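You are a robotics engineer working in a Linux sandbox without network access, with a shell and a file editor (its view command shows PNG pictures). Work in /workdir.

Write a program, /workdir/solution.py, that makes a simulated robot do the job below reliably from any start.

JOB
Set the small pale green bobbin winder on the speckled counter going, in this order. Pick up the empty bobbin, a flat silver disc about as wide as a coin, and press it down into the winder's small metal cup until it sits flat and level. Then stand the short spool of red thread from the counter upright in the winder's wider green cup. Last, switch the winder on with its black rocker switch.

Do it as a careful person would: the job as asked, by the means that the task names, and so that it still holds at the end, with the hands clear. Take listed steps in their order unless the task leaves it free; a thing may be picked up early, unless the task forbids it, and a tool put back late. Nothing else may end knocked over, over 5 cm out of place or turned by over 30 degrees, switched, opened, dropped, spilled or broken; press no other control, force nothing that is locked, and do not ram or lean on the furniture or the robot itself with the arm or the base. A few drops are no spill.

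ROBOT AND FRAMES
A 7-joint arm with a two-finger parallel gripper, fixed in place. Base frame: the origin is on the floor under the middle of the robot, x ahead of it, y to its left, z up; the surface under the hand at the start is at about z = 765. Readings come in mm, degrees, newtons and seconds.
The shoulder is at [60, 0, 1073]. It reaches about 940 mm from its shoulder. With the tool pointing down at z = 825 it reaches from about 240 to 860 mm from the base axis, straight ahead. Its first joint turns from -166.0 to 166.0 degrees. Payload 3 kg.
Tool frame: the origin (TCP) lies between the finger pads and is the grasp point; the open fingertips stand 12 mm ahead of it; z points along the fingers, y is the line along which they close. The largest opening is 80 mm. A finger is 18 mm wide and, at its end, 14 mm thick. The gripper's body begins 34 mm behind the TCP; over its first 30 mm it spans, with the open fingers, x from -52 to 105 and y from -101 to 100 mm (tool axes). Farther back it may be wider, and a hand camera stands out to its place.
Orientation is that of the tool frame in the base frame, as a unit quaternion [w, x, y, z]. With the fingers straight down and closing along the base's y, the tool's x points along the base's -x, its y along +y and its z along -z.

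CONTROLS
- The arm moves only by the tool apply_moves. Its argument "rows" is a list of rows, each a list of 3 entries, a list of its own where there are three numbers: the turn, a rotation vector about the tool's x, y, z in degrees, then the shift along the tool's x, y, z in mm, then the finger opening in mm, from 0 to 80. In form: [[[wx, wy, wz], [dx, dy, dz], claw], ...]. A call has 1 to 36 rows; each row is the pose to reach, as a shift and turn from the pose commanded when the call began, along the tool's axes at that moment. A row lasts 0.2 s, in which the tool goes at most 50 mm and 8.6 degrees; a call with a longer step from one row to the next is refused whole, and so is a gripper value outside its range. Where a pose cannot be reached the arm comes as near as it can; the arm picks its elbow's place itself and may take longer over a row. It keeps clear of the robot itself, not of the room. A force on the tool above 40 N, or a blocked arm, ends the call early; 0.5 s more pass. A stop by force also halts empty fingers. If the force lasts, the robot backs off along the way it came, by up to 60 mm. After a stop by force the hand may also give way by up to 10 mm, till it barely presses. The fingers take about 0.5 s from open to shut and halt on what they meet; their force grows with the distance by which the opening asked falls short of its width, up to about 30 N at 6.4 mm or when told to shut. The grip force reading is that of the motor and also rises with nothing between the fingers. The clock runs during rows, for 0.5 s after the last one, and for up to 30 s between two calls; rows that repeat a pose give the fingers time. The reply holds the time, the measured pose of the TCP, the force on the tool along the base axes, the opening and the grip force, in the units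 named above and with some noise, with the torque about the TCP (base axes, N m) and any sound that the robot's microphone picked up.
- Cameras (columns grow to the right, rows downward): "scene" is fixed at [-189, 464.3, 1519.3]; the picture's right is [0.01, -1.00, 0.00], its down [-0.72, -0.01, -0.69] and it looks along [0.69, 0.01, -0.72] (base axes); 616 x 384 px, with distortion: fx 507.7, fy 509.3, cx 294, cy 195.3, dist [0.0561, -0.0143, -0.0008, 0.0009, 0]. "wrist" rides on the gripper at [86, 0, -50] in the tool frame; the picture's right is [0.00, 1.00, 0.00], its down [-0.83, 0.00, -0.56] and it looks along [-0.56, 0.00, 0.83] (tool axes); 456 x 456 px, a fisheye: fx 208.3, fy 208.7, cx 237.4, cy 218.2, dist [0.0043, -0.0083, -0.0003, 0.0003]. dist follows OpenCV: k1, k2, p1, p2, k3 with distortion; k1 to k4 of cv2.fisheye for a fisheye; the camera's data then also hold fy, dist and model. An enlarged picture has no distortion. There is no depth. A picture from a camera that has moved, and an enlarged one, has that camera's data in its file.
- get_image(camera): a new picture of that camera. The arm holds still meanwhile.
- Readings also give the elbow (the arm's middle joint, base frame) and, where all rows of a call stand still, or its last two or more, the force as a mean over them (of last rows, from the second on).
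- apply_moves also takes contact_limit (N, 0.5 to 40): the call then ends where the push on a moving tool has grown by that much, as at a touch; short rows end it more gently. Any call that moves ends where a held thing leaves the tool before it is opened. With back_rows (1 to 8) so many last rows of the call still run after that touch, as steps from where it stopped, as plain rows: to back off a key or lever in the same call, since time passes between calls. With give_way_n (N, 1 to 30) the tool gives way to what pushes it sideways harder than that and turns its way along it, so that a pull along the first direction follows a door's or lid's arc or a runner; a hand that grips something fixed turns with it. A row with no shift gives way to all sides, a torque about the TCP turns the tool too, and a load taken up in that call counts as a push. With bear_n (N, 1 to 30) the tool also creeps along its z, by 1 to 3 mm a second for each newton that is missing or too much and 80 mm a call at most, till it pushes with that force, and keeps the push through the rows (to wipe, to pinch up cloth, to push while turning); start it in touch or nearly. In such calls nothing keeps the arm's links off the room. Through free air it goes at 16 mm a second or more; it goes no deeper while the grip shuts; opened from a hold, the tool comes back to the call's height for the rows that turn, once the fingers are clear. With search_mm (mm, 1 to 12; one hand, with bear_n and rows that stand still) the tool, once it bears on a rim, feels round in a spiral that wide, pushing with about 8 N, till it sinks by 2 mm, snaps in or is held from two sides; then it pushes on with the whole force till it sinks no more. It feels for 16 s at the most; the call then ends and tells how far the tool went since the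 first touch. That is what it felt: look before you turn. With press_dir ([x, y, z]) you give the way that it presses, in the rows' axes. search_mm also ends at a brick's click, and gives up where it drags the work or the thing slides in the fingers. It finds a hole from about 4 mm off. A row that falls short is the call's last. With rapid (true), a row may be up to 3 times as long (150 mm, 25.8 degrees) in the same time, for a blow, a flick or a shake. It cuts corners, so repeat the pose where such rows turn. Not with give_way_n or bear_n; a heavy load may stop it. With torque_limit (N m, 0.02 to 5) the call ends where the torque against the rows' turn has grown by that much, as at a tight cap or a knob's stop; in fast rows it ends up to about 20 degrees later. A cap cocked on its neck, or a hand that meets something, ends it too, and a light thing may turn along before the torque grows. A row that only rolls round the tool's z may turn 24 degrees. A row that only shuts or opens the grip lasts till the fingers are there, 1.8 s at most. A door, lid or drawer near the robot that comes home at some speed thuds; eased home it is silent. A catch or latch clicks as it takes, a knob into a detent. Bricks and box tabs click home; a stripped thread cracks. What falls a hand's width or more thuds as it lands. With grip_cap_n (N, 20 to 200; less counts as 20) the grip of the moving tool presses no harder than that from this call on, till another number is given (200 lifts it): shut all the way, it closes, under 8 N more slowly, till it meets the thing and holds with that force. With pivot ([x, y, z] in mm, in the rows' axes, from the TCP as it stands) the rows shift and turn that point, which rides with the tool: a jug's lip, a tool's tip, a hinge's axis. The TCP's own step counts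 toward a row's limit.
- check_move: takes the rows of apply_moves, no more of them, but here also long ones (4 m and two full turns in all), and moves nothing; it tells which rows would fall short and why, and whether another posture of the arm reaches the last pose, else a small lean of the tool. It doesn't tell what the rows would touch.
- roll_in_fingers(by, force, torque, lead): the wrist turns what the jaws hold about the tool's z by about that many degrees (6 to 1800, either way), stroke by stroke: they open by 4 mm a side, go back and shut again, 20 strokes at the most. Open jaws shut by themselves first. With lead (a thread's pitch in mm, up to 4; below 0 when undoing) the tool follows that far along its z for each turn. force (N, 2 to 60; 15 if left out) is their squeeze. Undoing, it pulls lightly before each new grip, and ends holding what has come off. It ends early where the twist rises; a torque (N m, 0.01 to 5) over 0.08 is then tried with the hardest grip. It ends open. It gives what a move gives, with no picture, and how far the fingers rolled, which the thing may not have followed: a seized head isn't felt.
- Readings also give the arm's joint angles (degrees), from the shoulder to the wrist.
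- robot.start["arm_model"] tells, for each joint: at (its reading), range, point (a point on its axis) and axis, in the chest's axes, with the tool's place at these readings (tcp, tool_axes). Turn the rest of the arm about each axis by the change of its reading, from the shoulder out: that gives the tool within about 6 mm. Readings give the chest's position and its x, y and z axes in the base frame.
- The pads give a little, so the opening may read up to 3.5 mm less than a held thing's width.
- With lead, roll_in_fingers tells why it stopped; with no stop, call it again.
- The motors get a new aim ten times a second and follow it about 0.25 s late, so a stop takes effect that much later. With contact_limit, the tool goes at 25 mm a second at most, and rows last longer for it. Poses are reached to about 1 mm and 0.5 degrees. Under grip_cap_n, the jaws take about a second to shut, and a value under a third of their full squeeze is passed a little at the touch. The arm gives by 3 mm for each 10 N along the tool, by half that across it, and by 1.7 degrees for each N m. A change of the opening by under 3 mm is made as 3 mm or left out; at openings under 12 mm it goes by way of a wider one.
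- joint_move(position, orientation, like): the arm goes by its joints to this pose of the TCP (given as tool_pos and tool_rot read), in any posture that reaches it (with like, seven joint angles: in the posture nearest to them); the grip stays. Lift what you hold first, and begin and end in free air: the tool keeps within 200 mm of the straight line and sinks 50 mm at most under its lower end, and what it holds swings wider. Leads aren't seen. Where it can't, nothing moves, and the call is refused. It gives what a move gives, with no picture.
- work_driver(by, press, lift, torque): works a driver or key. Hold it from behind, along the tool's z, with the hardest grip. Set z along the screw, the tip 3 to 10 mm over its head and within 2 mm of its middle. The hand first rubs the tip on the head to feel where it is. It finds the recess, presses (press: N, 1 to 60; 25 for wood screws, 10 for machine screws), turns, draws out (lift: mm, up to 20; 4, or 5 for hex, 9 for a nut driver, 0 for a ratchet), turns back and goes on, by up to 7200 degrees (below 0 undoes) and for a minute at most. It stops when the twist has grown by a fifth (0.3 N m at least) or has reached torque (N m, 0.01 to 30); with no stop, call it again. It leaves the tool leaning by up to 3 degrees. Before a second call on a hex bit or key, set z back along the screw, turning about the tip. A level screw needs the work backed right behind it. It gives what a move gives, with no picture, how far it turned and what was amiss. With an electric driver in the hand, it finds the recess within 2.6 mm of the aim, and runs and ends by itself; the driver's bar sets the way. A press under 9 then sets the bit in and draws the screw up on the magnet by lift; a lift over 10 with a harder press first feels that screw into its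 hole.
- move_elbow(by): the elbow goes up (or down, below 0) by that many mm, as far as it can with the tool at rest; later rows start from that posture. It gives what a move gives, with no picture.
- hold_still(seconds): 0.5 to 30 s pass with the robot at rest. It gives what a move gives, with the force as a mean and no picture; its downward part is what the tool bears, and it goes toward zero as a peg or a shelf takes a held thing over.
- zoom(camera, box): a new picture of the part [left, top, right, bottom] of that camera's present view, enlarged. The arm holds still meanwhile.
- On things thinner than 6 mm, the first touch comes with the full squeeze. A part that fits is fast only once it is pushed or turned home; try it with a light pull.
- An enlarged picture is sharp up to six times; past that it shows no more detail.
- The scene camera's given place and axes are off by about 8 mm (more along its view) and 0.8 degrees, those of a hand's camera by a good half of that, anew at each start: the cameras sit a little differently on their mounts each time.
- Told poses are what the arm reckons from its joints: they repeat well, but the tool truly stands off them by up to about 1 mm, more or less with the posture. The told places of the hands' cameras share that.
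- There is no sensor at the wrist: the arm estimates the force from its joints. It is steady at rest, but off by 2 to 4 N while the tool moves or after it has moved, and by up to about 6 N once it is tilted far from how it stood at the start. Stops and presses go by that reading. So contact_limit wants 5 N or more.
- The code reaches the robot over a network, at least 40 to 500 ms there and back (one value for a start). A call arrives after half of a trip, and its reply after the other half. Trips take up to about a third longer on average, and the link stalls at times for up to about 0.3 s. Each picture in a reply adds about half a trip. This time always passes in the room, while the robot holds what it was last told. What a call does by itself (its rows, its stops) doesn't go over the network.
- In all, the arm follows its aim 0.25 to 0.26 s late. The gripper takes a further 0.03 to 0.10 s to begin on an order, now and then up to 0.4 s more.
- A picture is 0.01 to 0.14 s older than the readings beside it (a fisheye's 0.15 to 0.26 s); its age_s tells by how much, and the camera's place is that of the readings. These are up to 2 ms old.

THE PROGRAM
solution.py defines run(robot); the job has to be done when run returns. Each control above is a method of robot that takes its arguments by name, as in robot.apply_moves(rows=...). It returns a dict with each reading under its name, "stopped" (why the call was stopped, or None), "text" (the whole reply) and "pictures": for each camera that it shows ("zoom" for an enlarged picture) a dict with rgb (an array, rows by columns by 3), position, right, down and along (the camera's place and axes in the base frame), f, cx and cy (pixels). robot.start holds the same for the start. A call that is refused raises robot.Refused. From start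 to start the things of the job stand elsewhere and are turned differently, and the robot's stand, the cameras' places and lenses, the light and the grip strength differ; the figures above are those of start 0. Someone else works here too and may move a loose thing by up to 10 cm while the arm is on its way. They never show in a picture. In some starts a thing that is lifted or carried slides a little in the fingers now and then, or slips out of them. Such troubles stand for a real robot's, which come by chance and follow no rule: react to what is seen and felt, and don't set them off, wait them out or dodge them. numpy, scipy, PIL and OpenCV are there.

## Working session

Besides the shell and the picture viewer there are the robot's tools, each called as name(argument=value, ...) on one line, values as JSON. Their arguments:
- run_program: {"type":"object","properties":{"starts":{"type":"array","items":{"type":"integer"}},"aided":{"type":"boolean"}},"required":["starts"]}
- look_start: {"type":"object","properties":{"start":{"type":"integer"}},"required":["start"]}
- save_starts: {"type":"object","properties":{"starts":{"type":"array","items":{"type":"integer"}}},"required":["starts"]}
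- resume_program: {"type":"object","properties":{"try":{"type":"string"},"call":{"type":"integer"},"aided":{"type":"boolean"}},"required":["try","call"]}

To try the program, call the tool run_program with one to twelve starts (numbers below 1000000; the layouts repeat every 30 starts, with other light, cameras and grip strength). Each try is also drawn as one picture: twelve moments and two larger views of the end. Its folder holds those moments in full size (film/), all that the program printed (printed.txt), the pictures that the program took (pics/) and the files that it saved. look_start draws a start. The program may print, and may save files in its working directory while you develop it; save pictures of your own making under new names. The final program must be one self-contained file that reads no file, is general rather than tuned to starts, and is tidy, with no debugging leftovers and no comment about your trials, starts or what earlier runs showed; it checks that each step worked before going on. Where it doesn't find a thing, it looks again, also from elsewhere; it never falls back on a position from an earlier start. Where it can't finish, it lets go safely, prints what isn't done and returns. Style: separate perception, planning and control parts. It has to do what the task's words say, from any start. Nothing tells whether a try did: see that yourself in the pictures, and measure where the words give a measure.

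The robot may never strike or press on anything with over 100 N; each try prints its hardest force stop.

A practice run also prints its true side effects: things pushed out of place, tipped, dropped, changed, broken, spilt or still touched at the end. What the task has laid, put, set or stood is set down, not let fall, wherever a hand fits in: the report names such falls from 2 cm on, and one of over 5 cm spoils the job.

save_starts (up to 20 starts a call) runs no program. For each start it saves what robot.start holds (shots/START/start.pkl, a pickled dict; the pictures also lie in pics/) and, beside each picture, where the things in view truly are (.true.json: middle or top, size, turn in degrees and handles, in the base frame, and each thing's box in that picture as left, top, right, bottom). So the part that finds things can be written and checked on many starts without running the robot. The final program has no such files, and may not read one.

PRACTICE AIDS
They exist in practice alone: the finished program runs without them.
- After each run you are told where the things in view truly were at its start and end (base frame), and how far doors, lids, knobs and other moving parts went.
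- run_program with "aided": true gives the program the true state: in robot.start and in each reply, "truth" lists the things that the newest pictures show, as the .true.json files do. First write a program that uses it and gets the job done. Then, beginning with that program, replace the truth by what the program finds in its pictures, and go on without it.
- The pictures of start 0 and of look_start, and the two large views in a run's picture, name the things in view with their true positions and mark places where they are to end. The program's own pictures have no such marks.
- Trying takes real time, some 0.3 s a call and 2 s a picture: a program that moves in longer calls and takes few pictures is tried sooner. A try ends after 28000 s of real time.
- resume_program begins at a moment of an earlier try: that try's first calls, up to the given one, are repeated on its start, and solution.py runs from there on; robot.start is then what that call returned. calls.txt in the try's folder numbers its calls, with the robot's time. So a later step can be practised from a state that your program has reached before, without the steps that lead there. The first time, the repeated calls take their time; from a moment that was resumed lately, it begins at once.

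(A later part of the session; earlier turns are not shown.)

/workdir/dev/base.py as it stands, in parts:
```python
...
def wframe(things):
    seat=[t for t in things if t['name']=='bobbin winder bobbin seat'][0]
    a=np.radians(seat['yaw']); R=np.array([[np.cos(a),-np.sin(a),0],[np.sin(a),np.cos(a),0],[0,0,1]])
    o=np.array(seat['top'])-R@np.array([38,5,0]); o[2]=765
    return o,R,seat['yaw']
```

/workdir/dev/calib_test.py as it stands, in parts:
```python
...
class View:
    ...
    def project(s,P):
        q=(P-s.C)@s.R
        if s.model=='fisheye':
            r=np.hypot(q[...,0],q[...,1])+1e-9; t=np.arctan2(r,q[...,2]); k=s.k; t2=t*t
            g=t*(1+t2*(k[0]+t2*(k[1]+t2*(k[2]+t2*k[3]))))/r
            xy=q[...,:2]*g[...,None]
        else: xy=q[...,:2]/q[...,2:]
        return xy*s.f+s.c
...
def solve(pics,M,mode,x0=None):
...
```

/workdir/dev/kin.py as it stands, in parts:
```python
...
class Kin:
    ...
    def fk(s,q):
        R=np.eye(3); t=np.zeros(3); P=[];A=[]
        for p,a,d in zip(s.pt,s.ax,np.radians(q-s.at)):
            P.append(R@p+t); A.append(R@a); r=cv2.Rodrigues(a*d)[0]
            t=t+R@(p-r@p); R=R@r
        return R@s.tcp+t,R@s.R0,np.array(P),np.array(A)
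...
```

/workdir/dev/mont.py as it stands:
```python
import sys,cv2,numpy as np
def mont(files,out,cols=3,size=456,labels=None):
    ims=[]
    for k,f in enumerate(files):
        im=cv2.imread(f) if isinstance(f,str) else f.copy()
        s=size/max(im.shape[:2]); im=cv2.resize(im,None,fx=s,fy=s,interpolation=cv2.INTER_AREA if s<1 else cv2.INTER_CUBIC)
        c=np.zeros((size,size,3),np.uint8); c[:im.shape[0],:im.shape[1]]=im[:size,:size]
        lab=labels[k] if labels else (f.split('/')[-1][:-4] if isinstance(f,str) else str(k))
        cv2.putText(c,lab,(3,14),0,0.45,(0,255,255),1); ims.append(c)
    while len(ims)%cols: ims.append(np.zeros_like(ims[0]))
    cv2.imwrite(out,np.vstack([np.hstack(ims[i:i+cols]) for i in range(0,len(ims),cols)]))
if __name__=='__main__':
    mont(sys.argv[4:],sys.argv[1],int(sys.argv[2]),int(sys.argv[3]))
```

run_program(starts=[7], aided=true)

```text
start 7: the program ran to its end; ended at 148 s after 129 calls; force stops 0; side effects: none; picture: runs/005_start7/film.png
truly, at the start (base frame, mm): empty bobbin middle [380.0, 325.0, 771.0], turned -4.0 degrees; bobbin winder bobbin seat top [765.0, 132.0, 811.0], turned -90.0 degrees; thread spool middle [381.0, -9.0, 786.0], turned -31.0 degrees; bobbin winder spool holder top [770.0, 205.0, 808.0], turned -90.0 degrees; bobbin winder power switch middle [735.0, 170.0, 813.0], turned to -7.0 degrees (shut -7.0, open 7.0); sewing machine handwheel middle [660.0, 326.0, 985.0], turned to 0.0 degrees (shut 0.0, open 360.0); sewing machine stitch dial middle [590.0, 405.0, 915.0], turned to 0.0 degrees (shut 0.0, open 70.0); thread spool middle [670.0, 450.0, 1071.0], turned 0.0 degrees; thread spool middle [510.0, 100.0, 786.0], turned 0.0 degrees; sewing machine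 power switch middle [660.0, 335.0, 805.0], turned to -7.0 degrees (shut -7.0, open 7.0); sewing machine middle [673.0, 540.0, 915.0], turned -90.0 degrees
truly, at the end (base frame, mm): empty bobbin middle [765.0, 132.0, 817.0], turned -4.0 degrees; bobbin winder bobbin seat top [765.0, 132.0, 811.0], turned -91.0 degrees; thread spool middle [590.0, 137.0, 778.0], turned 65.0 degrees; bobbin winder spool holder top [770.0, 205.0, 808.0], turned -90.0 degrees; bobbin winder power switch middle [735.0, 170.0, 813.0], turned to 7.0 degrees (shut -7.0, open 7.0); bobbin winder spindle cup middle [765.0, 132.0, 811.0], turned to -1.2 degrees (shut 0.0, open 360.0); bobbin winder middle [760.0, 170.0, 794.0], turned -90.0 degrees; sewing machine power switch middle [660.0, 335.0, 805.0], turned to -7.0 degrees (shut -7.0, open 7.0); sewing machine handwheel middle [660.0, 326.0, 985.0], turned to 0.0 degrees (shut 0.0, open 360.0); laminator reverse button middle [700.0, -45.0, 858.0], slid to -0.0 (shut 0.0, open 3.0); bobbin winder cord middle [938.0, 138.0, 796.0]; thread spool middle [510.0, 100.0, 786.0], turned 0.0 degrees; sewing machine stitch dial middle [590.0, 405.0, 915.0], turned to 0.0 degrees (shut 0.0, open 70.0); sewing machine cord middle [935.0, 333.0, 796.0]; bobbin winder plug middle [1016.0, 120.0, 925.0], turned -90.0 degrees; sewing machine plug middle [1016.0, 300.0, 925.0], turned -90.0 degrees
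truly, parts that move: bobbin winder power switch turns from -7 (shut) to 7 (open) degrees: -7 at the start, -7 to 7 on the way, 7 at the end; sewing machine handwheel turns from 0 (shut) to 360 (open) degrees: 0 at the start, 0 to 0 on the way, 0 at the end; sewing machine stitch dial turns from 0 (shut) to 70 (open) degrees: 0 at the start, 0 to 0 on the way, 0 at the end; sewing machine power switch turns from -7 (shut) to 7 (open) degrees: -7 at the start, -7 to -7 on the way, -7 at the end; sewing machine foot lever turns from 0 (shut) to 40 (open) degrees: 0.2 at the start, 0.2 to 0.2 on the way, 0.2 at the end; sewing machine reverse button slides from 0 (shut) to 3 (open) mm: -0 at the start, -0 to -0 on the way, -0 at the end; sewing machine start button slides from 0 (shut) to 3 (open) mm: -0 at the start, -0 to -0 on the way, -0 at the end; sewing machine bobbin door turns from 0 (shut) to 92 (open) degrees: 0 at the start, 0 to 0 on the way, 0 at the end
 0.01, -0.05] None []
  creep z 63.7 [-2.8, -1.5, 9.4] [-0.03, -0.01, -0.04] None []
  creep z 63.6 [-3.8, -1.7, 11.2] [-0.03, -0.01, -0.05] None []
  creep z 63.6 [-3.8, -1.7, 11.3] [-0.02, -0.01, -0.05] None []
  creep z 63.6 [-4.8, -2.0, 13.1] [-0.03, -0.01, -0.04] None []
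  creep z 63.6 [-5.8, -2.2, 15.0] [-0.03, -0.02, -0.05] None []
  creep z 63.6 [-5.8, -2.2, 15.0] [-0.03, -0.02, -0.06] None []
  creep z 63.6 [-6.9, -2.5, 16.8] [-0.03, -0.02, -0.06] None []
  creep z 63.6 [-7.9, -2.7, 18.7] [-0.04, -0.03, -0.06] None []
time_s: 142.3
tool_pos: [722.0, 169.8, 828.6]
tool_rot: [0.003, 0.001, 1.0, -0.003]
force: [-7.9, -2.7, 18.7]
mean force: [-7.94, -2.72, 18.74]
wrist_torque: [-0.04, -0.03, -0.06]
gripper_width: 0.0
finger_force: 21.1
joint angles: [18.2, 41.4, -4.3, 95.0, 3.5, 43.5, 12.6]
elbow: [319.0, 78.9, 1255.1]
joints allow a turn about the tool's z of: [130.0, -250.0]
chest position: [-0.5, -0.2, 1072.9]
chest axes: [[1.0, 0.0, 0.0006], [0.0, 1.0, 0.0002], [-0.0006, -0.0002, 1.0]]
go [722. 170. 875.] -> [722.5, 169.7, 865.7] None [0.9, 0.0, 0.2] 0.0 21.7 [17.9, 37.9, -4.1, 94.6, 3.5, 48.2, 12.4] []
k_after_f [('empty bobbin', [38.0, 5.0, 52.0], 0, None), ('thread spool', [33.0, -170.0, 13.0], 90, None), ('bobbin winder power switch', [-0.0, -25.0, 48.0], None, 7.0), ('bobbin winder spindle cup', [38.0, 5.0, 46.0], None, -1.2), ('bobbin winder', [0.0, 0.0, 29.0], 0, None), ('thread spool', [70.0, -250.0, 21.0], 0, None)]
time_s: 146.7
tool_pos: [722.5, 169.7, 865.8]
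tool_rot: [-0.005, 0.001, 1.0, -0.001]
force: [0.9, 0.0, 0.3]
mean force: [0.93, 0.0, 0.25]
wrist_torque: [0.06, 0.15, 0.03]
gripper_width: 0.0
finger_force: 21.0
joint angles: [17.9, 37.9, -4.1, 94.6, 3.5, 48.2, 12.4]
elbow: [308.0, 74.2, 1272.1]
chest position: [0.0, 0.0, 1073.1]
chest axes: [[1.0, 0.0, 0.0], [0.0, 1.0, 0.0], [0.0, 0.0, 1.0]]
end_f [('empty bobbin', [38.0, 5.0, 52.0], 0, None), ('thread spool', [33.0, -170.0, 13.0], 90, None), ('bobbin winder power switch', [-0.0, -25.0, 48.0], None, 7.0), ('bobbin winder spindle cup', [38.0, 5.0, 46.0], None, -1.2), ('bobbin winder', [0.0, 0.0, 29.0], 0, None), ('thread spool', [70.0, -250.0, 21.0], 0, None)]
end2_f [('empty bobbin', [38.0, 5.0, 52.0], 0, None), ('thread spool', [33.0, -170.0, 13.0], 90, None), ('bobbin winder power switch', [-0.0, -25.0, 48.0], None, 7.0), ('bobbin winder spindle cup', [38.0, 5.0, 46.0], None, -1.2), ('bobbin winder', [0.0, 0.0, 29.0], 0, None), ('thread spool', [70.0, -250.0, 21.0], 0, None)]
```

```bash
cd /workdir; cat runs/005_start7/printed.txt | grep -v -E "^(chest|elbow|joint|wrist_t|time_s|tool_rot|mean)" | sed -e "s/('bobbin winder power.*//" | cut -c1-170 | head -150; python3 - <<'E'
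import pickle,sys
sys.path.insert(0,'dev')
from mont import mont
log=dict(pickle.load(open('runs/005_start7/log.pkl','rb')))
n=['b_pre','b_grasp','b_lift','b_over','b_in','b_pressed','s_grasp','s_over','k_after']
mont([list(log[k]['pictures'].values())[0]['rgb'][:,:,::-1] for k in n],'v.png',3,456,n)
E
```

```text
go [ 380.  325. 1065.] -> [379.9, 325.2, 1065.5] None [1.5, -0.3, 1.5] 43.9 0.0 [41.7, -15.3, 3.6, 136.3, 1.1, 59.0, 44.5] []
go [380. 325. 825.] -> [380.1, 324.5, 824.3] None [1.8, 0.1, 0.5] 43.9 0.1 [40.5, 13.6, 4.4, 145.6, -3.0, 20.9, 47.5] []
go [380.  325.  782.5] -> [379.9, 325.3, 782.7] None [1.8, 1.2, 0.9] 43.9 0.0 [41.4, 20.8, 3.2, 144.2, -4.4, 15.1, 49.1] []
go [380.  325.  782.5] -> [379.8, 325.3, 782.8] None [1.5, 0.7, 1.2] 43.9 0.1 [41.3, 20.8, 3.3, 144.2, -4.5, 15.1, 48.7] []
b_pre_f [('empty bobbin', [-155.0, -380.0, 6.0], 0, None), ('thread spool', [179.0, -379.0, 21.0], 0, None), 
go [379.8 325.3 782.8] -> [379.8, 325.3, 782.8] None [1.4, 0.6, 1.2] 19.4 31.5 [41.3, 20.8, 3.3, 144.2, -4.5, 15.1, 48.7] []
tool_pos: [379.8, 325.3, 782.8]
force: [1.4, 0.6, 1.2]
gripper_width: 19.4
finger_force: 31.5
b_grasp_f [('empty bobbin', [-155.0, -380.0, 6.0], 0, None), ('thread spool', [179.0, -379.0, 21.0], 0, None), 
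go [380. 325. 855.] -> [379.8, 325.1, 854.3] None [1.1, 0.0, -0.7] 19.4 30.9 [39.8, 8.7, 5.4, 145.9, -1.9, 25.5, 46.8] []
b_lift_f [('empty bobbin', [-155.0, -380.0, 77.0], 0, None), ('thread spool', [179.0, -379.0, 21.0], 0, None), 
go [765. 132. 855.] -> [765.4, 130.6, 855.3] None [0.5, 0.6, 0.7] 19.4 31.0 [13.6, 44.4, -3.9, 84.9, 3.5, 50.8, 8.6] []
go [765.  132.  838.5] -> [765.1, 132.9, 839.5] None [1.2, -0.1, 1.2] 19.4 30.8 [13.7, 46.0, -3.8, 84.7, 3.6, 49.5, 8.7] []
go [765.  132.  838.5] -> [764.9, 131.6, 837.8] None [0.8, 0.4, 2.4] 19.4 31.4 [13.6, 46.1, -3.8, 84.8, 3.6, 49.3, 8.6] []
b_over_f [('empty bobbin', [38.0, 5.0, 61.0], 0, None), ('thread spool', [179.0, -379.0, 21.0], 0, None), 
go [765.  132.  831.5] -> [765.3, 133.0, 831.8] None [0.6, -0.7, 0.8] 19.4 30.9 [13.6, 46.8, -3.7, 84.5, 3.6, 48.9, 8.7] []
  creep z 66.1 [1.0, -0.4, 0.6] [-0.05, 0.12, 0.05] None []
  creep z 66.1 [1.0, -0.4, 0.6] [-0.05, 0.12, 0.06] None []
  creep z 65.0 [0.6, -0.3, 0.7] [-0.12, 0.13, -0.03] None []
  creep z 63.8 [1.1, -0.8, 0.3] [-0.04, 0.08, 0.0] None []
  creep z 63.8 [1.1, -0.8, 0.2] [-0.04, 0.08, 0.0] None []
  creep z 63.5 [1.1, -0.8, 2.1] [-0.05, 0.06, -0.03] None []
  creep z 63.5 [1.4, -0.7, 2.4] [-0.06, 0.05, -0.04] None []
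  creep z 63.5 [0.3, -0.9, 4.5] [-0.07, 0.07, -0.04] None []
  creep z 63.5 [0.0, -0.7, 4.7] [0.05, 0.16, -0.04] None []
  creep z 63.5 [0.3, 0.5, 6.1] [0.02, 0.13, 0.0] None []
  creep z 63.5 [0.5, 0.3, 6.1] [0.01, 0.13, 0.0] None []
  creep z 63.5 [-1.0, -1.0, 8.2] [-0.01, 0.15, 0.01] None []
  creep z 63.5 [0.4, -1.3, 9.3] [-0.02, 0.14, 0.01] None []
  creep z 63.5 [0.5, -1.1, 9.2] [0.0, 0.14, 0.0] None []
b_in_f [('empty bobbin', [38.0, 6.0, 52.0], 0, None), ('thread spool', [179.0, -379.0, 21.0], 0, None), 
go [765.9 132.8 830.5] -> [765.7, 132.7, 828.5] None [2.4, -0.1, 6.1] 19.4 31.0 [13.5, 47.2, -3.6, 84.3, 3.7, 48.6, 8.6] []
go [765.7 132.7 828.5] -> [765.4, 132.8, 825.7] None [1.5, 0.2, 1.1] 40.5 0.2 [13.5, 47.4, -3.6, 84.4, 3.7, 48.3, 8.6] []
b_rel_f [('empty bobbin', [38.0, 5.0, 52.0], 0, None), ('thread spool', [179.0, -379.0, 21.0], 0, None), 
go [765. 132. 875.] -> [764.5, 131.8, 874.7] None [0.7, 0.0, 0.5] 40.5 0.0 [13.6, 42.5, -3.8, 85.1, 3.4, 52.5, 8.7] []
b_after_f [('empty bobbin', [38.0, 5.0, 52.0], 0, None), ('thread spool', [179.0, -379.0, 21.0], 0, None), 
go [765.  132.  837.7] -> [764.8, 132.2, 837.6] None [1.1, 0.3, 0.2] 0.0 21.3 [13.7, 46.2, -3.7, 84.5, 3.1, 49.6, 9.0] []
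  creep z 71.6 [1.3, 0.8, 0.4] [-0.13, 0.02, 0.0] None []
  creep z 70.6 [1.5, 0.4, 0.6] [0.09, 0.05, 0.14] None []
  creep z 70.6 [1.5, 0.4, 0.6] [0.09, 0.06, 0.15] None []
  creep z 69.5 [1.6, 0.4, 1.4] [0.12, 0.07, 0.07] None []
  creep z 69.5 [1.6, 0.3, 3.8] [0.14, 0.06, 0.07] None []
  creep z 69.4 [0.6, 0.2, 5.7] [0.13, 0.09, 0.07] None []
  creep z 69.4 [0.7, 0.3, 5.7] [0.13, 0.09, 0.07] None []
  creep z 69.4 [-0.3, 0.0, 7.5] [0.13, 0.11, 0.06] None []
  creep z 69.4 [-1.1, -0.1, 9.2] [0.13, 0.12, 0.07] None []
  creep z 69.4 [-2.0, -0.4, 11.0] [0.13, 0.12, 0.07] None []
  creep z 69.4 [-2.9, -0.4, 12.7] [0.12, 0.14, 0.07] None []
  creep z 69.4 [-2.8, -0.5, 12.8] [0.12, 0.14, 0.07] None []
  creep z 69.4 [-3.7, -0.6, 14.6] [0.13, 0.16, 0.07] None []
  creep z 69.4 [-4.6, -0.8, 16.4] [0.12, 0.16, 0.07] None []
go [765. 132. 885.] -> [764.9, 131.4, 877.2] None [0.8, 0.8, 0.2] 0.0 21.2 [13.4, 42.4, -3.6, 84.9, 3.2, 52.9, 8.7] []
go [764.9 131.4 877.2] -> [764.9, 131.6, 877.2] None [0.8, 0.9, 0.2] 50.0 0.1 [13.4, 42.4, -3.6, 84.9, 3.2, 52.9, 8.7] []
b_pressed_f [('empty bobbin', [38.0, 5.0, 52.0], 0, None), ('thread spool', [179.0, -379.0, 21.0], 0, None), 
go [381.  -9. 885.] -> [380.3, -8.2, 883.4] None [1.5, 0.0, 0.1] 53.0 0.1 [5.8, -16.5, -8.9, 170.4, -6.2, 25.9, 2.8] []
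go [381.  -9. 801.] -> [381.1, -9.3, 801.3] None [1.9, 0.7, 1.5] 53.0 0.1 [8.1, 5.0, -7.6, 168.7, 8.5, 6.4, -7.8] []
go [381.  -9. 801.] -> [381.1, -9.1, 801.3] None [1.7, 0.4, 1.4] 53.0 0.0 [9.6, 5.0, -9.5, 168.7, 5.4, 6.5, -5.2] []
s_pre_f [('empty bobbin', [38.0, 5.0, 52.0], 0, None), ('thread spool', [179.0, -379.0, 21.0], 0, None), 
go [381.1  -9.1 801.3] -> [381.5, -9.6, 801.7] None [0.7, 1.2, 4.4] 26.5 31.0 [8.3, 4.9, -7.8, 168.7, 8.1, 6.5, -7.5] []
tool_pos: [381.5, -9.6, 801.7]
force: [0.7, 1.2, 4.4]
gripper_width: 26.5
finger_force: 31.0
s_grasp_f [('empty bobbin', [38.0, 5.0, 52.0], 0, None), ('thread spool', [180.0, -379.0, 21.0], 2, None), 
go [381.  -9. 885.] -> [380.7, -8.5, 884.3] None [0.6, 0.1, -0.3] 26.5 31.3 [7.1, -16.7, -10.4, 170.3, -7.7, 26.2, 4.0] []
go [770. 205. 885.] -> [668.2, 149.4, 885.1] stopped in row 9: the held thing left the tool; the commanded pose is now the measured one [1.9, -0.3, -0.8] 0.0 23.9 [19.0, 
go [770. 205. 864.] -> [769.0, 205.4, 864.0] None [0.3, -0.3, 0.1] 0.0 24.0 [19.3, 47.7, -4.2, 77.6, 3.7, 54.9, 14.4] []
go [770. 205. 864.] -> [770.6, 204.6, 864.3] None [0.7, 0.4, 0.2] 0.0 24.1 [19.2, 47.9, -4.2, 77.2, 3.7, 55.0, 14.3] []
s_over_f [('empty bobbin', [38.0, 5.0, 52.0], 0, None), ('thread spool', [33.0, -170.0, 13.0], 90, None), 
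s_scene_f [('empty bobbin', [38.0, 5.0, 52.0], 0, None), ('thread spool', [33.0, -170.0, 13.0], 90, None), 
go [770. 205. 847.] -> [769.6, 204.6, 846.6] None [1.0, 0.5, 1.0] 0.0 23.9 [18.9, 49.3, -3.9, 77.6, 3.9, 53.1, 13.7] []
  creep z 81.7 [1.1, 0.3, 1.0] [-0.11, 0.12, -0.16] None []
  creep z 80.8 [2.0, 0.7, 0.8] [-0.18, 0.16, -0.16] None []
  creep z 79.9 [1.8, 1.3, 1.6] [-0.11, 0.19, -0.06] None []
  creep z 79.9 [1.7, 1.3, 1.6] [-0.11, 0.18, -0.06] None []
  creep z 78.8 [1.6, 1.2, 1.9] [-0.14, 0.08, -0.04] None []
  creep z 78.8 [1.6, 1.2, 1.9] [-0.14, 0.08, -0.04] None []
  creep z 77.8 [1.1, 0.8, 1.7] [-0.04, 0.08, -0.06] None []
  creep z 77.0 [0.9, 1.1, 1.7] [-0.09, 0.13, -0.07] None []
  creep z 77.0 [0.9, 1.1, 1.7] [-0.1, 0.13, -0.07] None []
  creep z 75.8 [1.0, 1.2, 2.4] [-0.09, -0.05, 0.0] None []
  creep z 75.8 [1.0, 1.2, 2.4] [-0.09, -0.05, 0.0] None []
  creep z 74.9 [1.4, 1.3, 2.2] [-0.12, 0.13, -0.06] None []
  creep z 74.1 [1.3, 1.3, 2.2] [-0.02, 0.14, 0.0] None []
  creep z 74.0 [1.3, 1.4, 2.2] [-0.03, 0.14, 0.01] None []
go [769.9 204.7 841. ] -> [770.3, 205.3, 840.3] None [1.2, -0.1, 0.4] 0.0 24.1 [19.1, 50.1, -4.0, 77.0, 3.8, 53.0, 14.3] []
go [770.3 205.3 840.3] -> [770.4, 205.3, 840.2] None [1.3, -0.1, 0.3] 44.9 0.0 [19.1, 50.1, -4.0, 77.0, 3.8, 53.0, 14.3] []
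go [770. 205. 895.] -> [770.0, 204.7, 895.4] None [0.6, 0.3, 1.0] 44.9 0.1 [18.9, 45.3, -3.9, 76.9, 3.6, 58.1, 13.8] []
s_after_f [('empty bobbin', [38.0, 5.0, 52.0], 0, None), ('thread spool', [33.0, -170.0, 13.0], 90, None), 
go [722. 170. 875.] -> [722.0, 170.2, 875.0] None [2.6, 0.2, 0.2] 0.0 21.7 [18.2, 36.7, -4.4, 95.5, 3.6, 47.9, 12.4] []
k_pre_f [('empty bobbin', [38.0, 5.0, 52.0], 0, None), ('thread spool', [33.0, -170.0, 13.0], 90, None), 
go [722. 170. 834.] -> [721.6, 169.8, 834.0] None [0.4, 0.6, 0.9] 0.0 20.8 [17.9, 40.7, -4.1, 95.3, 3.8, 44.1, 12.2] []
go [722. 170. 834.] -> [722.6, 169.4, 833.6] None [0.3, -0.6, 0.1] 0.0 20.9 [18.2, 41.0, -4.3, 94.8, 3.5, 44.6, 12.5] []
  creep z 67.8 [1.2, -0.6, 0.6] [0.12, 0.21, -0.01] None []
  creep z 67.8 [1.2, -0.6, 0.6] [0.12, 0.22, -0.02] None []
  creep z 66.7 [1.3, -0.1, 1.3] [0.12, 0.17, -0.05] None []
  creep z 65.8 [0.6, -0.4, 1.5] [0.2, -0.03, -0.11] None []
  creep z 65.8 [0.6, -0.3, 1.4] [0.2, -0.04, -0.11] None []
  creep z 65.5 [0.1, -0.5, 3.2] [0.21, -0.03, -0.1] None []
  creep z 64.3 [0.2, -0.4, 1.8] [0.11, -0.06, -0.1] None []
  creep z 63.7 [-0.1, -0.5, 2.2] [-0.02, 0.04, -0.04] None ['heard: click']
  creep z 63.7 [0.4, -0.6, 3.8] [-0.03, 0.02, -0.04] None []
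  creep z 63.7 [-0.8, -1.0, 5.7] [-0.02, 0.02, -0.04] None []
  creep z 63.7 [-1.8, -1.2, 7.5] [-0.03, 0.01, -0.05] None []
  creep z 63.7 [-1.7, -1.2, 7.5] [-0.04, 0.01, -0.05] None []
  creep z 63.7 [-2.8, -1.5, 9.4] [-0.03, -0.01, -0.04] None []
  creep z 63.6 [-3.8, -1.7, 11.2] [-0.03, -0.01, -0.05] None []
  creep z 63.6 [-3.8, -1.7, 11.3] [-0.02, -0.01, -0.05] None []
  creep z 63.6 [-4.8, -2.0, 13.1] [-0.03, -0.01, -0.04] None []
  creep z 63.6 [-5.8, -2.2, 15.0] [-0.03, -0.02, -0.05] None []
  creep z 63.6 [-5.8, -2.2, 15.0] [-0.03, -0.02, -0.06] None []
  creep z 63.6 [-6.9, -2.5, 16.8] [-0.03, -0.02, -0.06] None []
  creep z 63.6 [-7.9, -2.7, 18.7] [-0.04, -0.03, -0.06] None []
tool_pos: [722.0, 169.8, 828.6]
force: [-7.9, -2.7, 18.7]
gripper_width: 0.0
finger_force: 21.1
go [722. 170. 875.] -> [722.5, 169.7, 865.7] None [0.9, 0.0, 0.2] 0.0 21.7 [17.9, 37.9, -4.1, 94.6, 3.5, 48.2, 12.4] []
k_after_f [('empty bobbin', [38.0, 5.0, 52.0], 0, None), ('thread spool', [33.0, -170.0, 13.0], 90, None), 
tool_pos: [722.5, 169.7, 865.8]
force: [0.9, 0.0, 0.3]
gripper_width: 0.0
finger_force: 21.0
end_f [('empty bobbin', [38.0, 5.0, 52.0], 0, None), ('thread spool', [33.0, -170.0, 13.0], 90, None), 
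end2_f [('empty bobbin', [38.0, 5.0, 52.0], 0, None), ('thread spool', [33.0, -170.0, 13.0], 90, None), 
```

View /workdir/v.png

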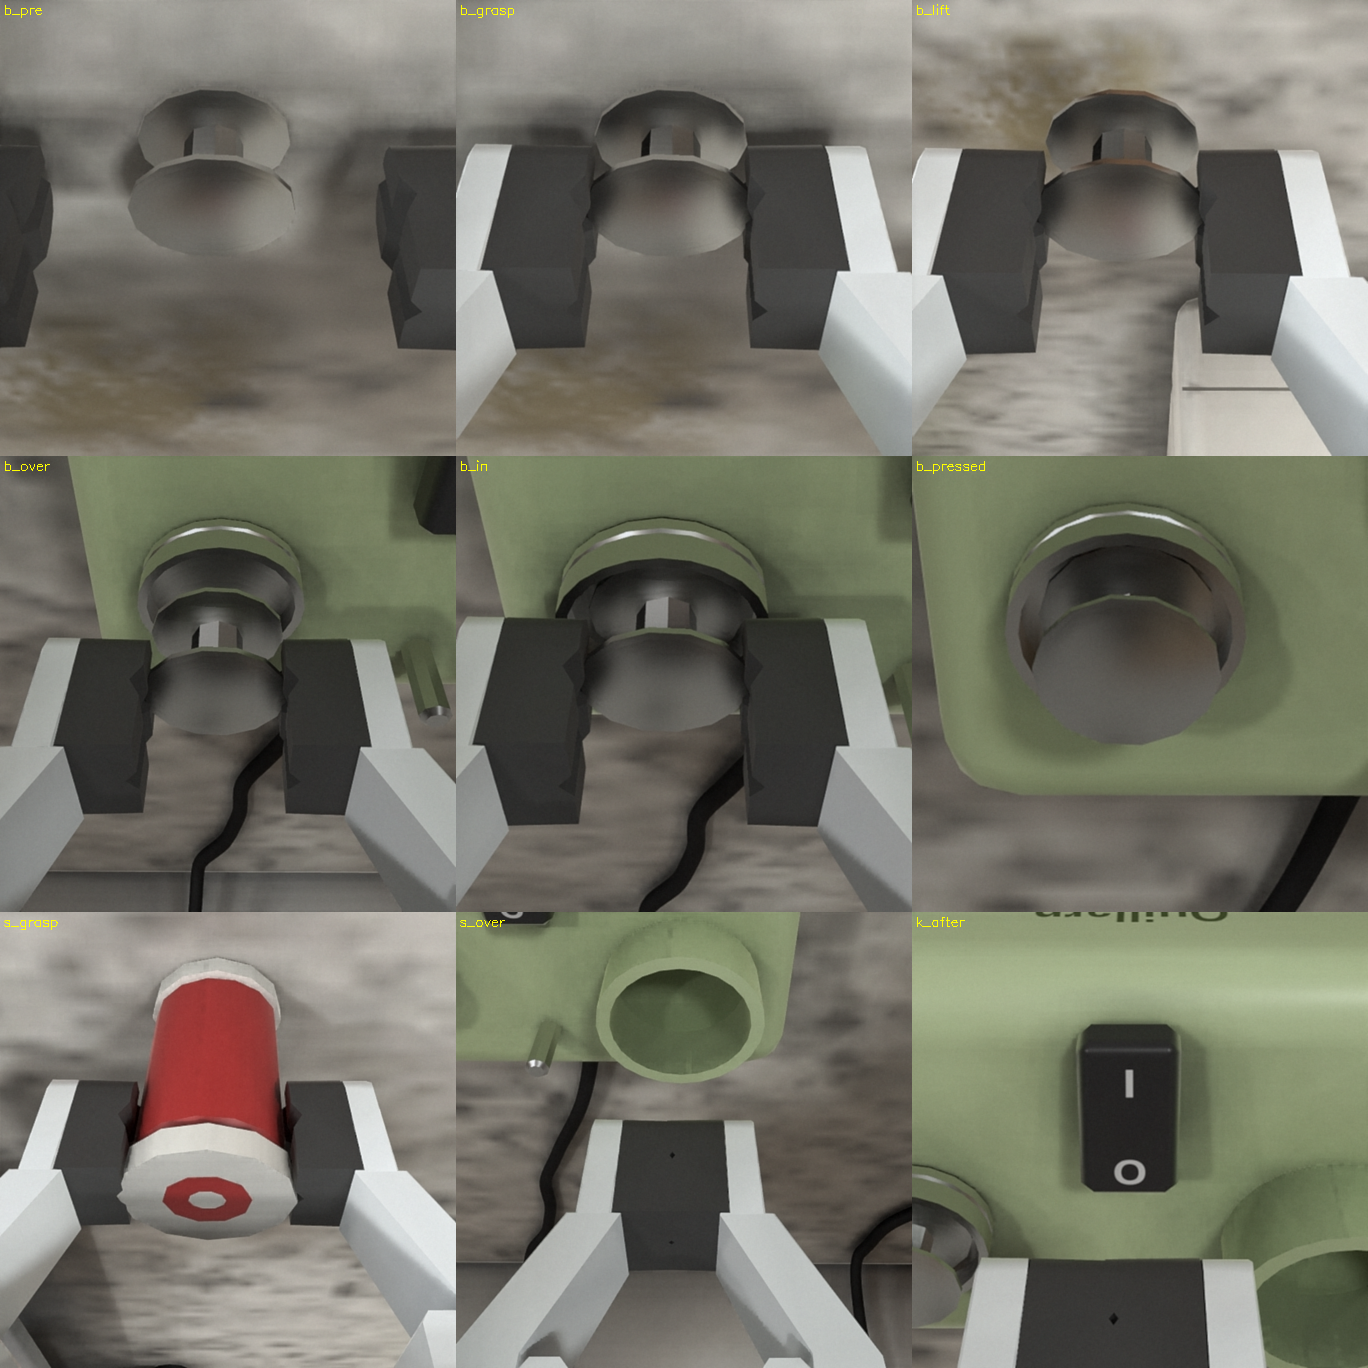

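```bash
cd /workdir; cat > dev/geo3.py <<'E'
from calib_test import *
from kin import Kin
from mont import mont
import itertools,re
log=dict(pickle.load(open('runs/004_start7/log.pkl','rb'))); o,RW,yaw=wframe(log['start']['truth'])
K=Kin(log['start'])
Q=[np.array(eval(re.findall(r'\[[^\]]*\]',l)[3])) for l in open('runs/004_start7/printed.txt') if l.startswith('go')][1:]
B=[((-32,32),(-102,102),(-102,-34)),((-53,-30),(-22,22),(-105,-50)),((72,108),(-15,15),(-76,-42))]
ims=[]
for k,sh in ((3,(0,0)),(8,(0,0)),(10,(0,0))):
    v=View(log[f'v{k}sz']['pictures']['zoom']); im=cv2.resize(v.rgb[:,:,::-1],None,fx=1.5,fy=1.5,interpolation=cv2.INTER_CUBIC)
    p,R,P,A=K.fk(Q[k])
    tip=v.project(np.array([o+RW@[38,5,50],o+RW@[0,-25,52]])); 
    for t in tip: cv2.circle(im,tuple((t*1.5).round().astype(int)),3,(255,0,0),-1)
    for b in B:
        C=np.array(list(itertools.product(*b)),float)
        for i,j in itertools.combinations(range(8),2):
            if bin(i^j).count('1')==1:
                uv=v.project(p+np.linspace(C[i],C[j],3)@R.T)*1.5
                cv2.polylines(im,[uv.round().astype(np.int32)],False,(0,0,255),1)
    ims.append(im)
log=dict(pickle.load(open('runs/005_start7/log.pkl','rb')))
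ims.append(cv2.resize(log['s_scene']['pictures']['zoom']['rgb'][:,:,::-1],None,fx=1.5,fy=1.5))
cv2.imwrite('v.png',np.vstack([np.hstack([i[:,130:830] for i in ims[:2]]),np.hstack([i[:,130:830] for i in ims[2:]])]))
E
python3 dev/geo3.py
```

```text
(no output)
```

View /workdir/v.png

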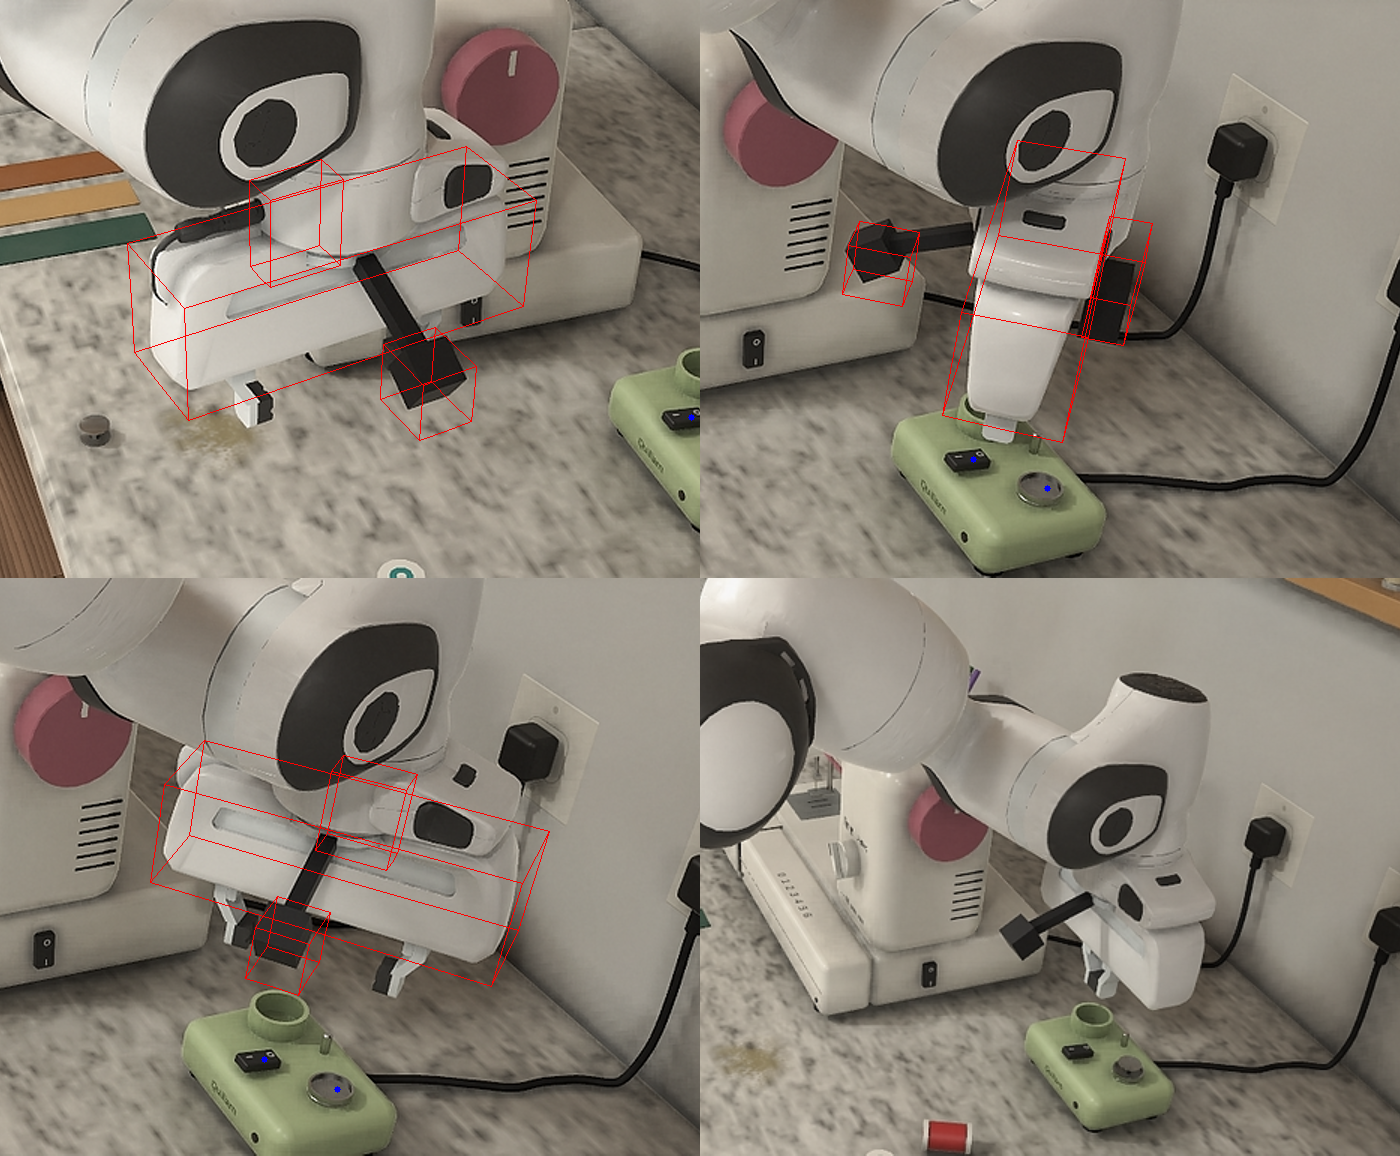

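```bash
mkdir -p /workdir/src && cd /workdir && cat > src/p0_head.py <<'E'
"""Load the bobbin winder and switch it on: bobbin into the metal cup, red spool into the green cup, rocker to "I".

Parts: geometry, perception (pictures -> places), planning (places -> hand poses and routes),
control (poses -> robot calls) and the job itself.  Lengths are in mm, angles in degrees.
"""
import itertools
from dataclasses import dataclass, replace

import cv2
import numpy as np
from scipy.optimize import least_squares, minimize
from scipy.spatial.transform import Rotation

UP = np.array([0.0, 0.0, 1.0])
COUNTER_Z = 765.0
FINGERTIP = 12.0

E
cat > src/p1_geometry.py <<'E'

# ======================================================================================================
# Geometry
# ======================================================================================================

def unit(v):
    return v / np.linalg.norm(v, axis=-1, keepdims=True)


def wrap(angle):
    return (angle + 180.0) % 360.0 - 180.0


def heading(v):
    return float(np.degrees(np.arctan2(v[1], v[0])))


def level(yaw):
    """The horizontal unit vector with that heading."""
    return np.array([np.cos(np.radians(yaw)), np.sin(np.radians(yaw)), 0.0])


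def turn(rotvec):
    return cv2.Rodrigues(np.radians(np.asarray(rotvec, float)))[0]


def at_height(p, z):
    return np.array([p[0], p[1], z], float)


def apart(p, q):
    """Horizontal distance."""
    return float(np.hypot(p[0] - q[0], p[1] - q[1]))


class Frame:
    """An upright frame whose origin lies on the counter."""

    def __init__(self, origin, yaw=0.0):
        self.origin, self.yaw, self.axes = at_height(origin, COUNTER_Z), yaw, turn(UP * yaw)

    def to_base(self, local):
        return self.origin + np.asarray(local, float) @ self.axes.T

    def to_local(self, points):
        return (points - self.origin) @ self.axes


@dataclass(frozen=True, eq=False)
class Pose:
    """A hand pose with the fingers closing horizontally.

    yaw is the heading of the tool's x (the camera's side), not wrapped, so that it follows the last joint.
    pitch leans the fingers from straight down; above zero it lifts the camera's side.
    """
    p: np.ndarray
    yaw: float
    pitch: float = 0.0

    @property
    def axes(self):
        x = level(self.yaw)
        return np.column_stack([x, np.cross(-UP, x), -UP]) @ turn([0.0, self.pitch, 0.0])

    def shifted(self, by):
        return replace(self, p=self.p + by)

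    def towards(self, other, part):
        return Pose(self.p + part * (other.p - self.p), self.yaw + part * (other.yaw - self.yaw),
                    self.pitch + part * (other.pitch - self.pitch))

    def steps_to(self, other, shift, angle):
        """Poses from here (left out) to the other pose, at most that shift and angle apart."""
        swing = np.hypot(other.yaw - self.yaw, other.pitch - self.pitch)
        count = max(1, int(np.ceil(max(np.linalg.norm(other.p - self.p) / shift, swing / angle))))
        return [self.towards(other, k / count) for k in range(1, count + 1)]


def steps_through(poses, shift, angle):
    return [step for a, b in zip(poses, poses[1:]) for step in a.steps_to(b, shift, angle)]

E
cat > src/p3_planning.py <<'E'

# ======================================================================================================
# Planning
# ======================================================================================================

class Solid:
    """An upright box in a frame, widened all round by a radius."""

    def __init__(self, frame, xs, ys, zs, radius=0.0):
        self.frame, self.radius = frame, radius
        self.low, self.high = np.array([xs, ys, zs], float).T

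    def distance(self, points):
        local = self.frame.to_local(points)
        out = np.maximum(self.low - local, local - self.high)
        side = (np.hypot(np.maximum(out[..., 0], 0), np.maximum(out[..., 1], 0))
                + np.minimum(np.maximum(out[..., 0], out[..., 1]), 0) - self.radius)
        return (np.hypot(np.maximum(side, 0), np.maximum(out[..., 2], 0))
                + np.minimum(np.maximum(side, out[..., 2]), 0))


def box_balls(xs, ys, zs, spacing=11.0):
    """Points (balls of no radius) all over the surface of a box."""
    ticks = [np.linspace(a, b, int(np.ceil(abs(b - a) / spacing)) + 1) for a, b in (xs, ys, zs)]
    grid = np.array(list(itertools.product(*ticks)))
    outer = np.any([np.isin(grid[:, k], (t[0], t[-1])) for k, t in enumerate(ticks)], axis=0)
    return np.column_stack([grid[outer], np.zeros(outer.sum())])


HAND_BALLS = np.vstack([
    box_balls((-22, 22), (-101, 101), (-34, -60)), box_balls((-32, 32), (-102, 102), (-62, -104), 14),
    box_balls((-53, -32), (-22, 22), (-48, -96)), box_balls((74, 107), (-15, 15), (-42, -80)),
    [[x, 0, z, 9] for x, z in ((35, -100), (50, -92), (65, -82))],
    [[0, y, -128, 28] for y in (-45, -70)], [[0, y, -115, 12] for y in (55, 75, 92)],
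    [[0, 0, z, 48] for z in (-130, -160, -190, -220, -245)]])


def finger_balls(opening):
    half = opening / 2
    return np.vstack([box_balls(xs, (side * half, side * (half + thick)), zs, 9)
                      for side in (-1, 1) for xs, thick, zs in (((-9, 9), 14, (-6, 12)), ((-11, 11), 26, (-34, -14)))])


def gap(balls, poses, solids, lifts=(0.0,)):
    """The least distance from balls that ride on the tool to the solids, for each pose (rows) and lift (columns)."""
    points = np.array([pose.p + balls[:, :3] @ pose.axes.T for pose in poses])[:, None]
    points = points + np.outer(lifts, UP)[None, :, None]
    return np.min([(solid.distance(points) - balls[:, 3]).min(axis=2) for solid in solids], axis=0)


class ArmModel:
    """Predicts the arm's posture along a route, assuming that the joints move as little as they can."""
    FOREARM = np.array([  # across the wrist, along the forearm, radius
        (0, 0, 56), (45, 0, 54), (80, 0, 54), (90, -50, 42), (85, -95, 42), (70, -140, 44), (35, -185, 54),
        (0, -225, 58), (0, -290, 58)], float)
    LEAST_ELBOW_BEND = 48.0

    def __init__(self, start):
        model, chest = start["arm_model"], np.array(start["chest position"])
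        self.at, self.limits = np.array(model["at"]), np.array(model["range"])
        self.points, self.joint_axes = np.array(model["point"]) + chest, unit(np.array(model["axis"]))
        self.tcp, self.tool_axes = np.array(model["tcp"]) + chest, np.array(model["tool_axes"]).T
        self.shoulder = self.points[1]
        self.limits[3, 0] = self.LEAST_ELBOW_BEND

    def forward(self, joints):
        rotation, shift, points, axes = np.eye(3), np.zeros(3), [], []
        for point, axis, angle in zip(self.points, self.joint_axes, joints - self.at):
            points.append(rotation @ point + shift)
            axes.append(rotation @ axis)
            step = turn(axis * angle)
            shift, rotation = shift + rotation @ (point - step @ point), rotation @ step
        return rotation @ self.tcp + shift, rotation @ self.tool_axes, np.array(points), np.array(axes)

    def follow(self, joints, poses):
        """Returns the last joints, the forearm's balls all along, and the least room to a joint's limit."""
        balls, room = [], np.inf
        for pose in poses:
            target = pose.axes
            for _ in range(2):
                tcp, tool, points, axes = self.forward(joints)
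                jacobian = np.vstack([np.cross(axes, tcp - points).T / 1000, axes.T])
                error = np.r_[(pose.p - tcp) / 1000, cv2.Rodrigues(target @ tool.T)[0].ravel()]
                step = jacobian.T @ np.linalg.solve(jacobian @ jacobian.T + 1e-4 * np.eye(6), error)
                joints = joints + np.degrees(step)
            centres = points[5] + self.FOREARM[:, :2] @ axes[[5, 4]]
            balls.append(np.column_stack([centres, self.FOREARM[:, 2]]))
            slack = np.minimum(joints - self.limits[:, 0], self.limits[:, 1] - joints).min()
            room = min(room, slack if np.linalg.norm(error[:3]) < 0.01 else -90.0)
        return joints, np.array(balls), room

E
cat > dev/exp_posture.py <<'E'
import sys; sys.path.insert(0,'dev')
exec(''.join(open(f'src/{n}.py').read() for n in('p0_head','p1_geometry','p3_planning')))
import pickle,json
from base import wframe,quatR
def solids(F):
    return [Solid(F,(-570,-165),(-215,40),(0,74)),Solid(F,(-570,-172),(-165,-35),(0,285)),Solid(F,(-172,-145),(-138,-62),(182,258)),Solid(F,(-262,-208),(-188,-165),(123,177)),Solid(F,(-280,-280),(-90,-90),(0,328),25)]
for i in (21,10,1,0,11,9,20,4):
    s=pickle.load(open(f'shots/{i}/start.pkl','rb')); t=json.load(open(f'shots/{i}/pics/000_scene.true.json'))['things']
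    o,RW,yaw=wframe(t); F=Frame(o,yaw); A=ArmModel(s); q=np.array(s['joint angles']); p0=Pose(np.array(s['tool_pos']),180.)
    y0=180+wrap(yaw-90-180); sv=Pose(F.to_base((20,-250,300)),y0)
    q,_,room=A.follow(q,p0.steps_to(sv,30,8)); print(i,F.to_local(np.zeros(3))[:2].round(),q.round(),room)
    for dy in (-30,0,30,60,180):
        out=[]
        for pitch in (0,-10,-20,-30):
            g=Pose(F.to_base((-35,10,74)),y0+dy,pitch if dy<90 else -pitch)
            q1,b,room=A.follow(q,sv.steps_to(g,30,8)); b=b[-1]
            out.append('%4.0f/%4.0f/j3 %3.0f'%(room,min((S.distance(b[:,:3])-b[:,3]).min() for S in solids(F)),q1[2]))
        print('   ',dy,' | '.join(out))
E
python3 dev/exp_posture.py
```

```text
21 [ 220. -810.] [ 72.   4.  -2. 114.   0.  62.  25.] 31.497682302531956
    -30  -90/  35/j3  -3 |  -23/   2/j3  -9 |    1/   5/j3 -13 |   11/  23/j3 -18
    0  -90/  33/j3  -2 |   -6/  17/j3  -4 |   14/  31/j3  -6 |   23/  56/j3 -10
    30  -90/  31/j3   0 |   -4/  32/j3   2 |   15/  47/j3   4 |   25/  65/j3   8
    60  -90/  28/j3   2 |  -13/  45/j3   7 |    8/  64/j3  13 |   18/  82/j3  20
    180  -90/  92/j3  11 |   -8/  30/j3  17 |   12/  53/j3  16 |   21/  85/j3  12
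10 [ 170. -810.] [ 40.   1.  26. 118.  -1.  61.  21.] 30.155816797706592
    -30  -90/  18/j3  13 |    0/   9/j3  11 |   12/  18/j3   7 |   19/  38/j3   2
    0  -90/  19/j3  15 |    7/  26/j3  16 |   21/  47/j3  13 |   28/  77/j3   7
    30  -90/  21/j3  18 |    8/  40/j3  22 |   22/  61/j3  23 |   30/  85/j3  23
    60  -90/  22/j3  21 |    2/  50/j3  27 |   15/  74/j3  31 |   23/  94/j3  37
    180  -90/  20/j3  34 |    6/  40/j3  36 |   19/  65/j3  34 |   26/  97/j3  30
1 [ 120. -810.] [ 71.  -2. -10. 121.  -0.  60.  16.] 45.361700647952134
    -30   -7/  -0/j3 -11 |   11/ -16/j3 -13 |   22/ -13/j3 -17 |   28/   9/j3 -23
    0   -7/   2/j3  -8 |   16/  -2/j3  -8 |   28/   7/j3  -9 |   36/  29/j3 -12
    30   -7/   4/j3  -5 |   16/  12/j3  -3 |   28/  21/j3   1 |   36/  32/j3   7
    60   -7/   6/j3  -2 |   11/  26/j3   2 |   21/  44/j3   7 |   27/  62/j3  15
    180   -8/  12/j3  11 |   16/  17/j3  12 |   27/  38/j3  11 |   34/  72/j3   7
0 [ 170. -760.] [ 51.  -7.  16. 127.   2.  59.  21.] 36.74862801650983
    -30   16/  19/j3   8 |   26/  13/j3   6 |   32/  24/j3   1 |   36/  46/j3  -4
    0   16/  22/j3  11 |   30/  27/j3  10 |   39/  49/j3   6 |   44/  83/j3  -1
    30   16/  24/j3  14 |   30/  39/j3  15 |   40/  58/j3  16 |   43/  81/j3  17
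    60   16/  27/j3  16 |   27/  49/j3  19 |   35/  67/j3  24 |   41/  84/j3  32
    180   16/  34/j3  27 |   28/  46/j3  27 |   37/  72/j3  25 |   41/ 108/j3  19
11 [ 120. -711.] [ 48. -18.  15. 139.   6.  59.  14.] 35.23837127958052
    -30   37/  18/j3  11 |   37/  16/j3   8 |   36/  33/j3   4 |   27/  60/j3   0
    0   37/  20/j3  12 |   37/  27/j3  11 |   36/  53/j3   6 |   36/  96/j3  -4
    30   37/  22/j3  14 |   37/  35/j3  15 |   36/  51/j3  16 |   35/  72/j3  18
    60   37/  23/j3  16 |   37/  41/j3  18 |   36/  55/j3  23 |   36/  68/j3  31
    180   36/  30/j3  22 |   37/  43/j3  23 |   37/  74/j3  20 |   37/ 118/j3  13
9 [ 170. -710.] [ 52. -15.  17. 136.   5.  59.  21.] 34.0930229614052
    -30   35/  25/j3  11 |   40/  24/j3   8 |   39/  39/j3   5 |   26/  61/j3   1
    0   35/  27/j3  13 |   40/  36/j3  11 |   39/  63/j3   7 |   39/ 104/j3  -2
    30   35/  29/j3  15 |   40/  45/j3  15 |   39/  66/j3  16 |   37/  92/j3  15
    60   35/  32/j3  17 |   40/  51/j3  19 |   39/  67/j3  24 |   39/  82/j3  33
    180   35/  39/j3  25 |   40/  53/j3  25 |   40/  82/j3  22 |   40/ 122/j3  15
20 [ 220. -760.] [ 69.  -3.   3. 123.   0.  60.  27.] 32.77966049111029
    -30    6/  18/j3  -2 |   18/   9/j3  -5 |   25/  18/j3  -9 |   30/  38/j3 -14
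    0    6/  21/j3   1 |   23/  24/j3  -0 |   33/  43/j3  -3 |   39/  74/j3  -9
    30    6/  23/j3   4 |   24/  37/j3   5 |   34/  54/j3   7 |   41/  76/j3  10
    60    6/  26/j3   7 |   21/  47/j3  10 |   30/  66/j3  16 |   36/  82/j3  24
    180    6/  33/j3  19 |   22/  43/j3  19 |   31/  68/j3  16 |   36/ 103/j3  11
4 [ 120. -760.] [-13. -16.  25. 135.   8.  59.   7.] 24.36663931222273
    -30   33/  17/j3  18 |   40/  13/j3  15 |   40/  28/j3  11 |   31/  54/j3   6
    0   33/  19/j3  20 |   40/  26/j3  18 |   40/  49/j3  14 |   39/  88/j3   4
    30   33/  21/j3  22 |   40/  35/j3  22 |   40/  52/j3  23 |   39/  71/j3  23
    60   33/  23/j3  24 |   40/  43/j3  26 |   40/  59/j3  30 |   39/  73/j3  37
    180   32/  30/j3  32 |   40/  42/j3  32 |   40/  70/j3  30 |   41/ 110/j3  24
```

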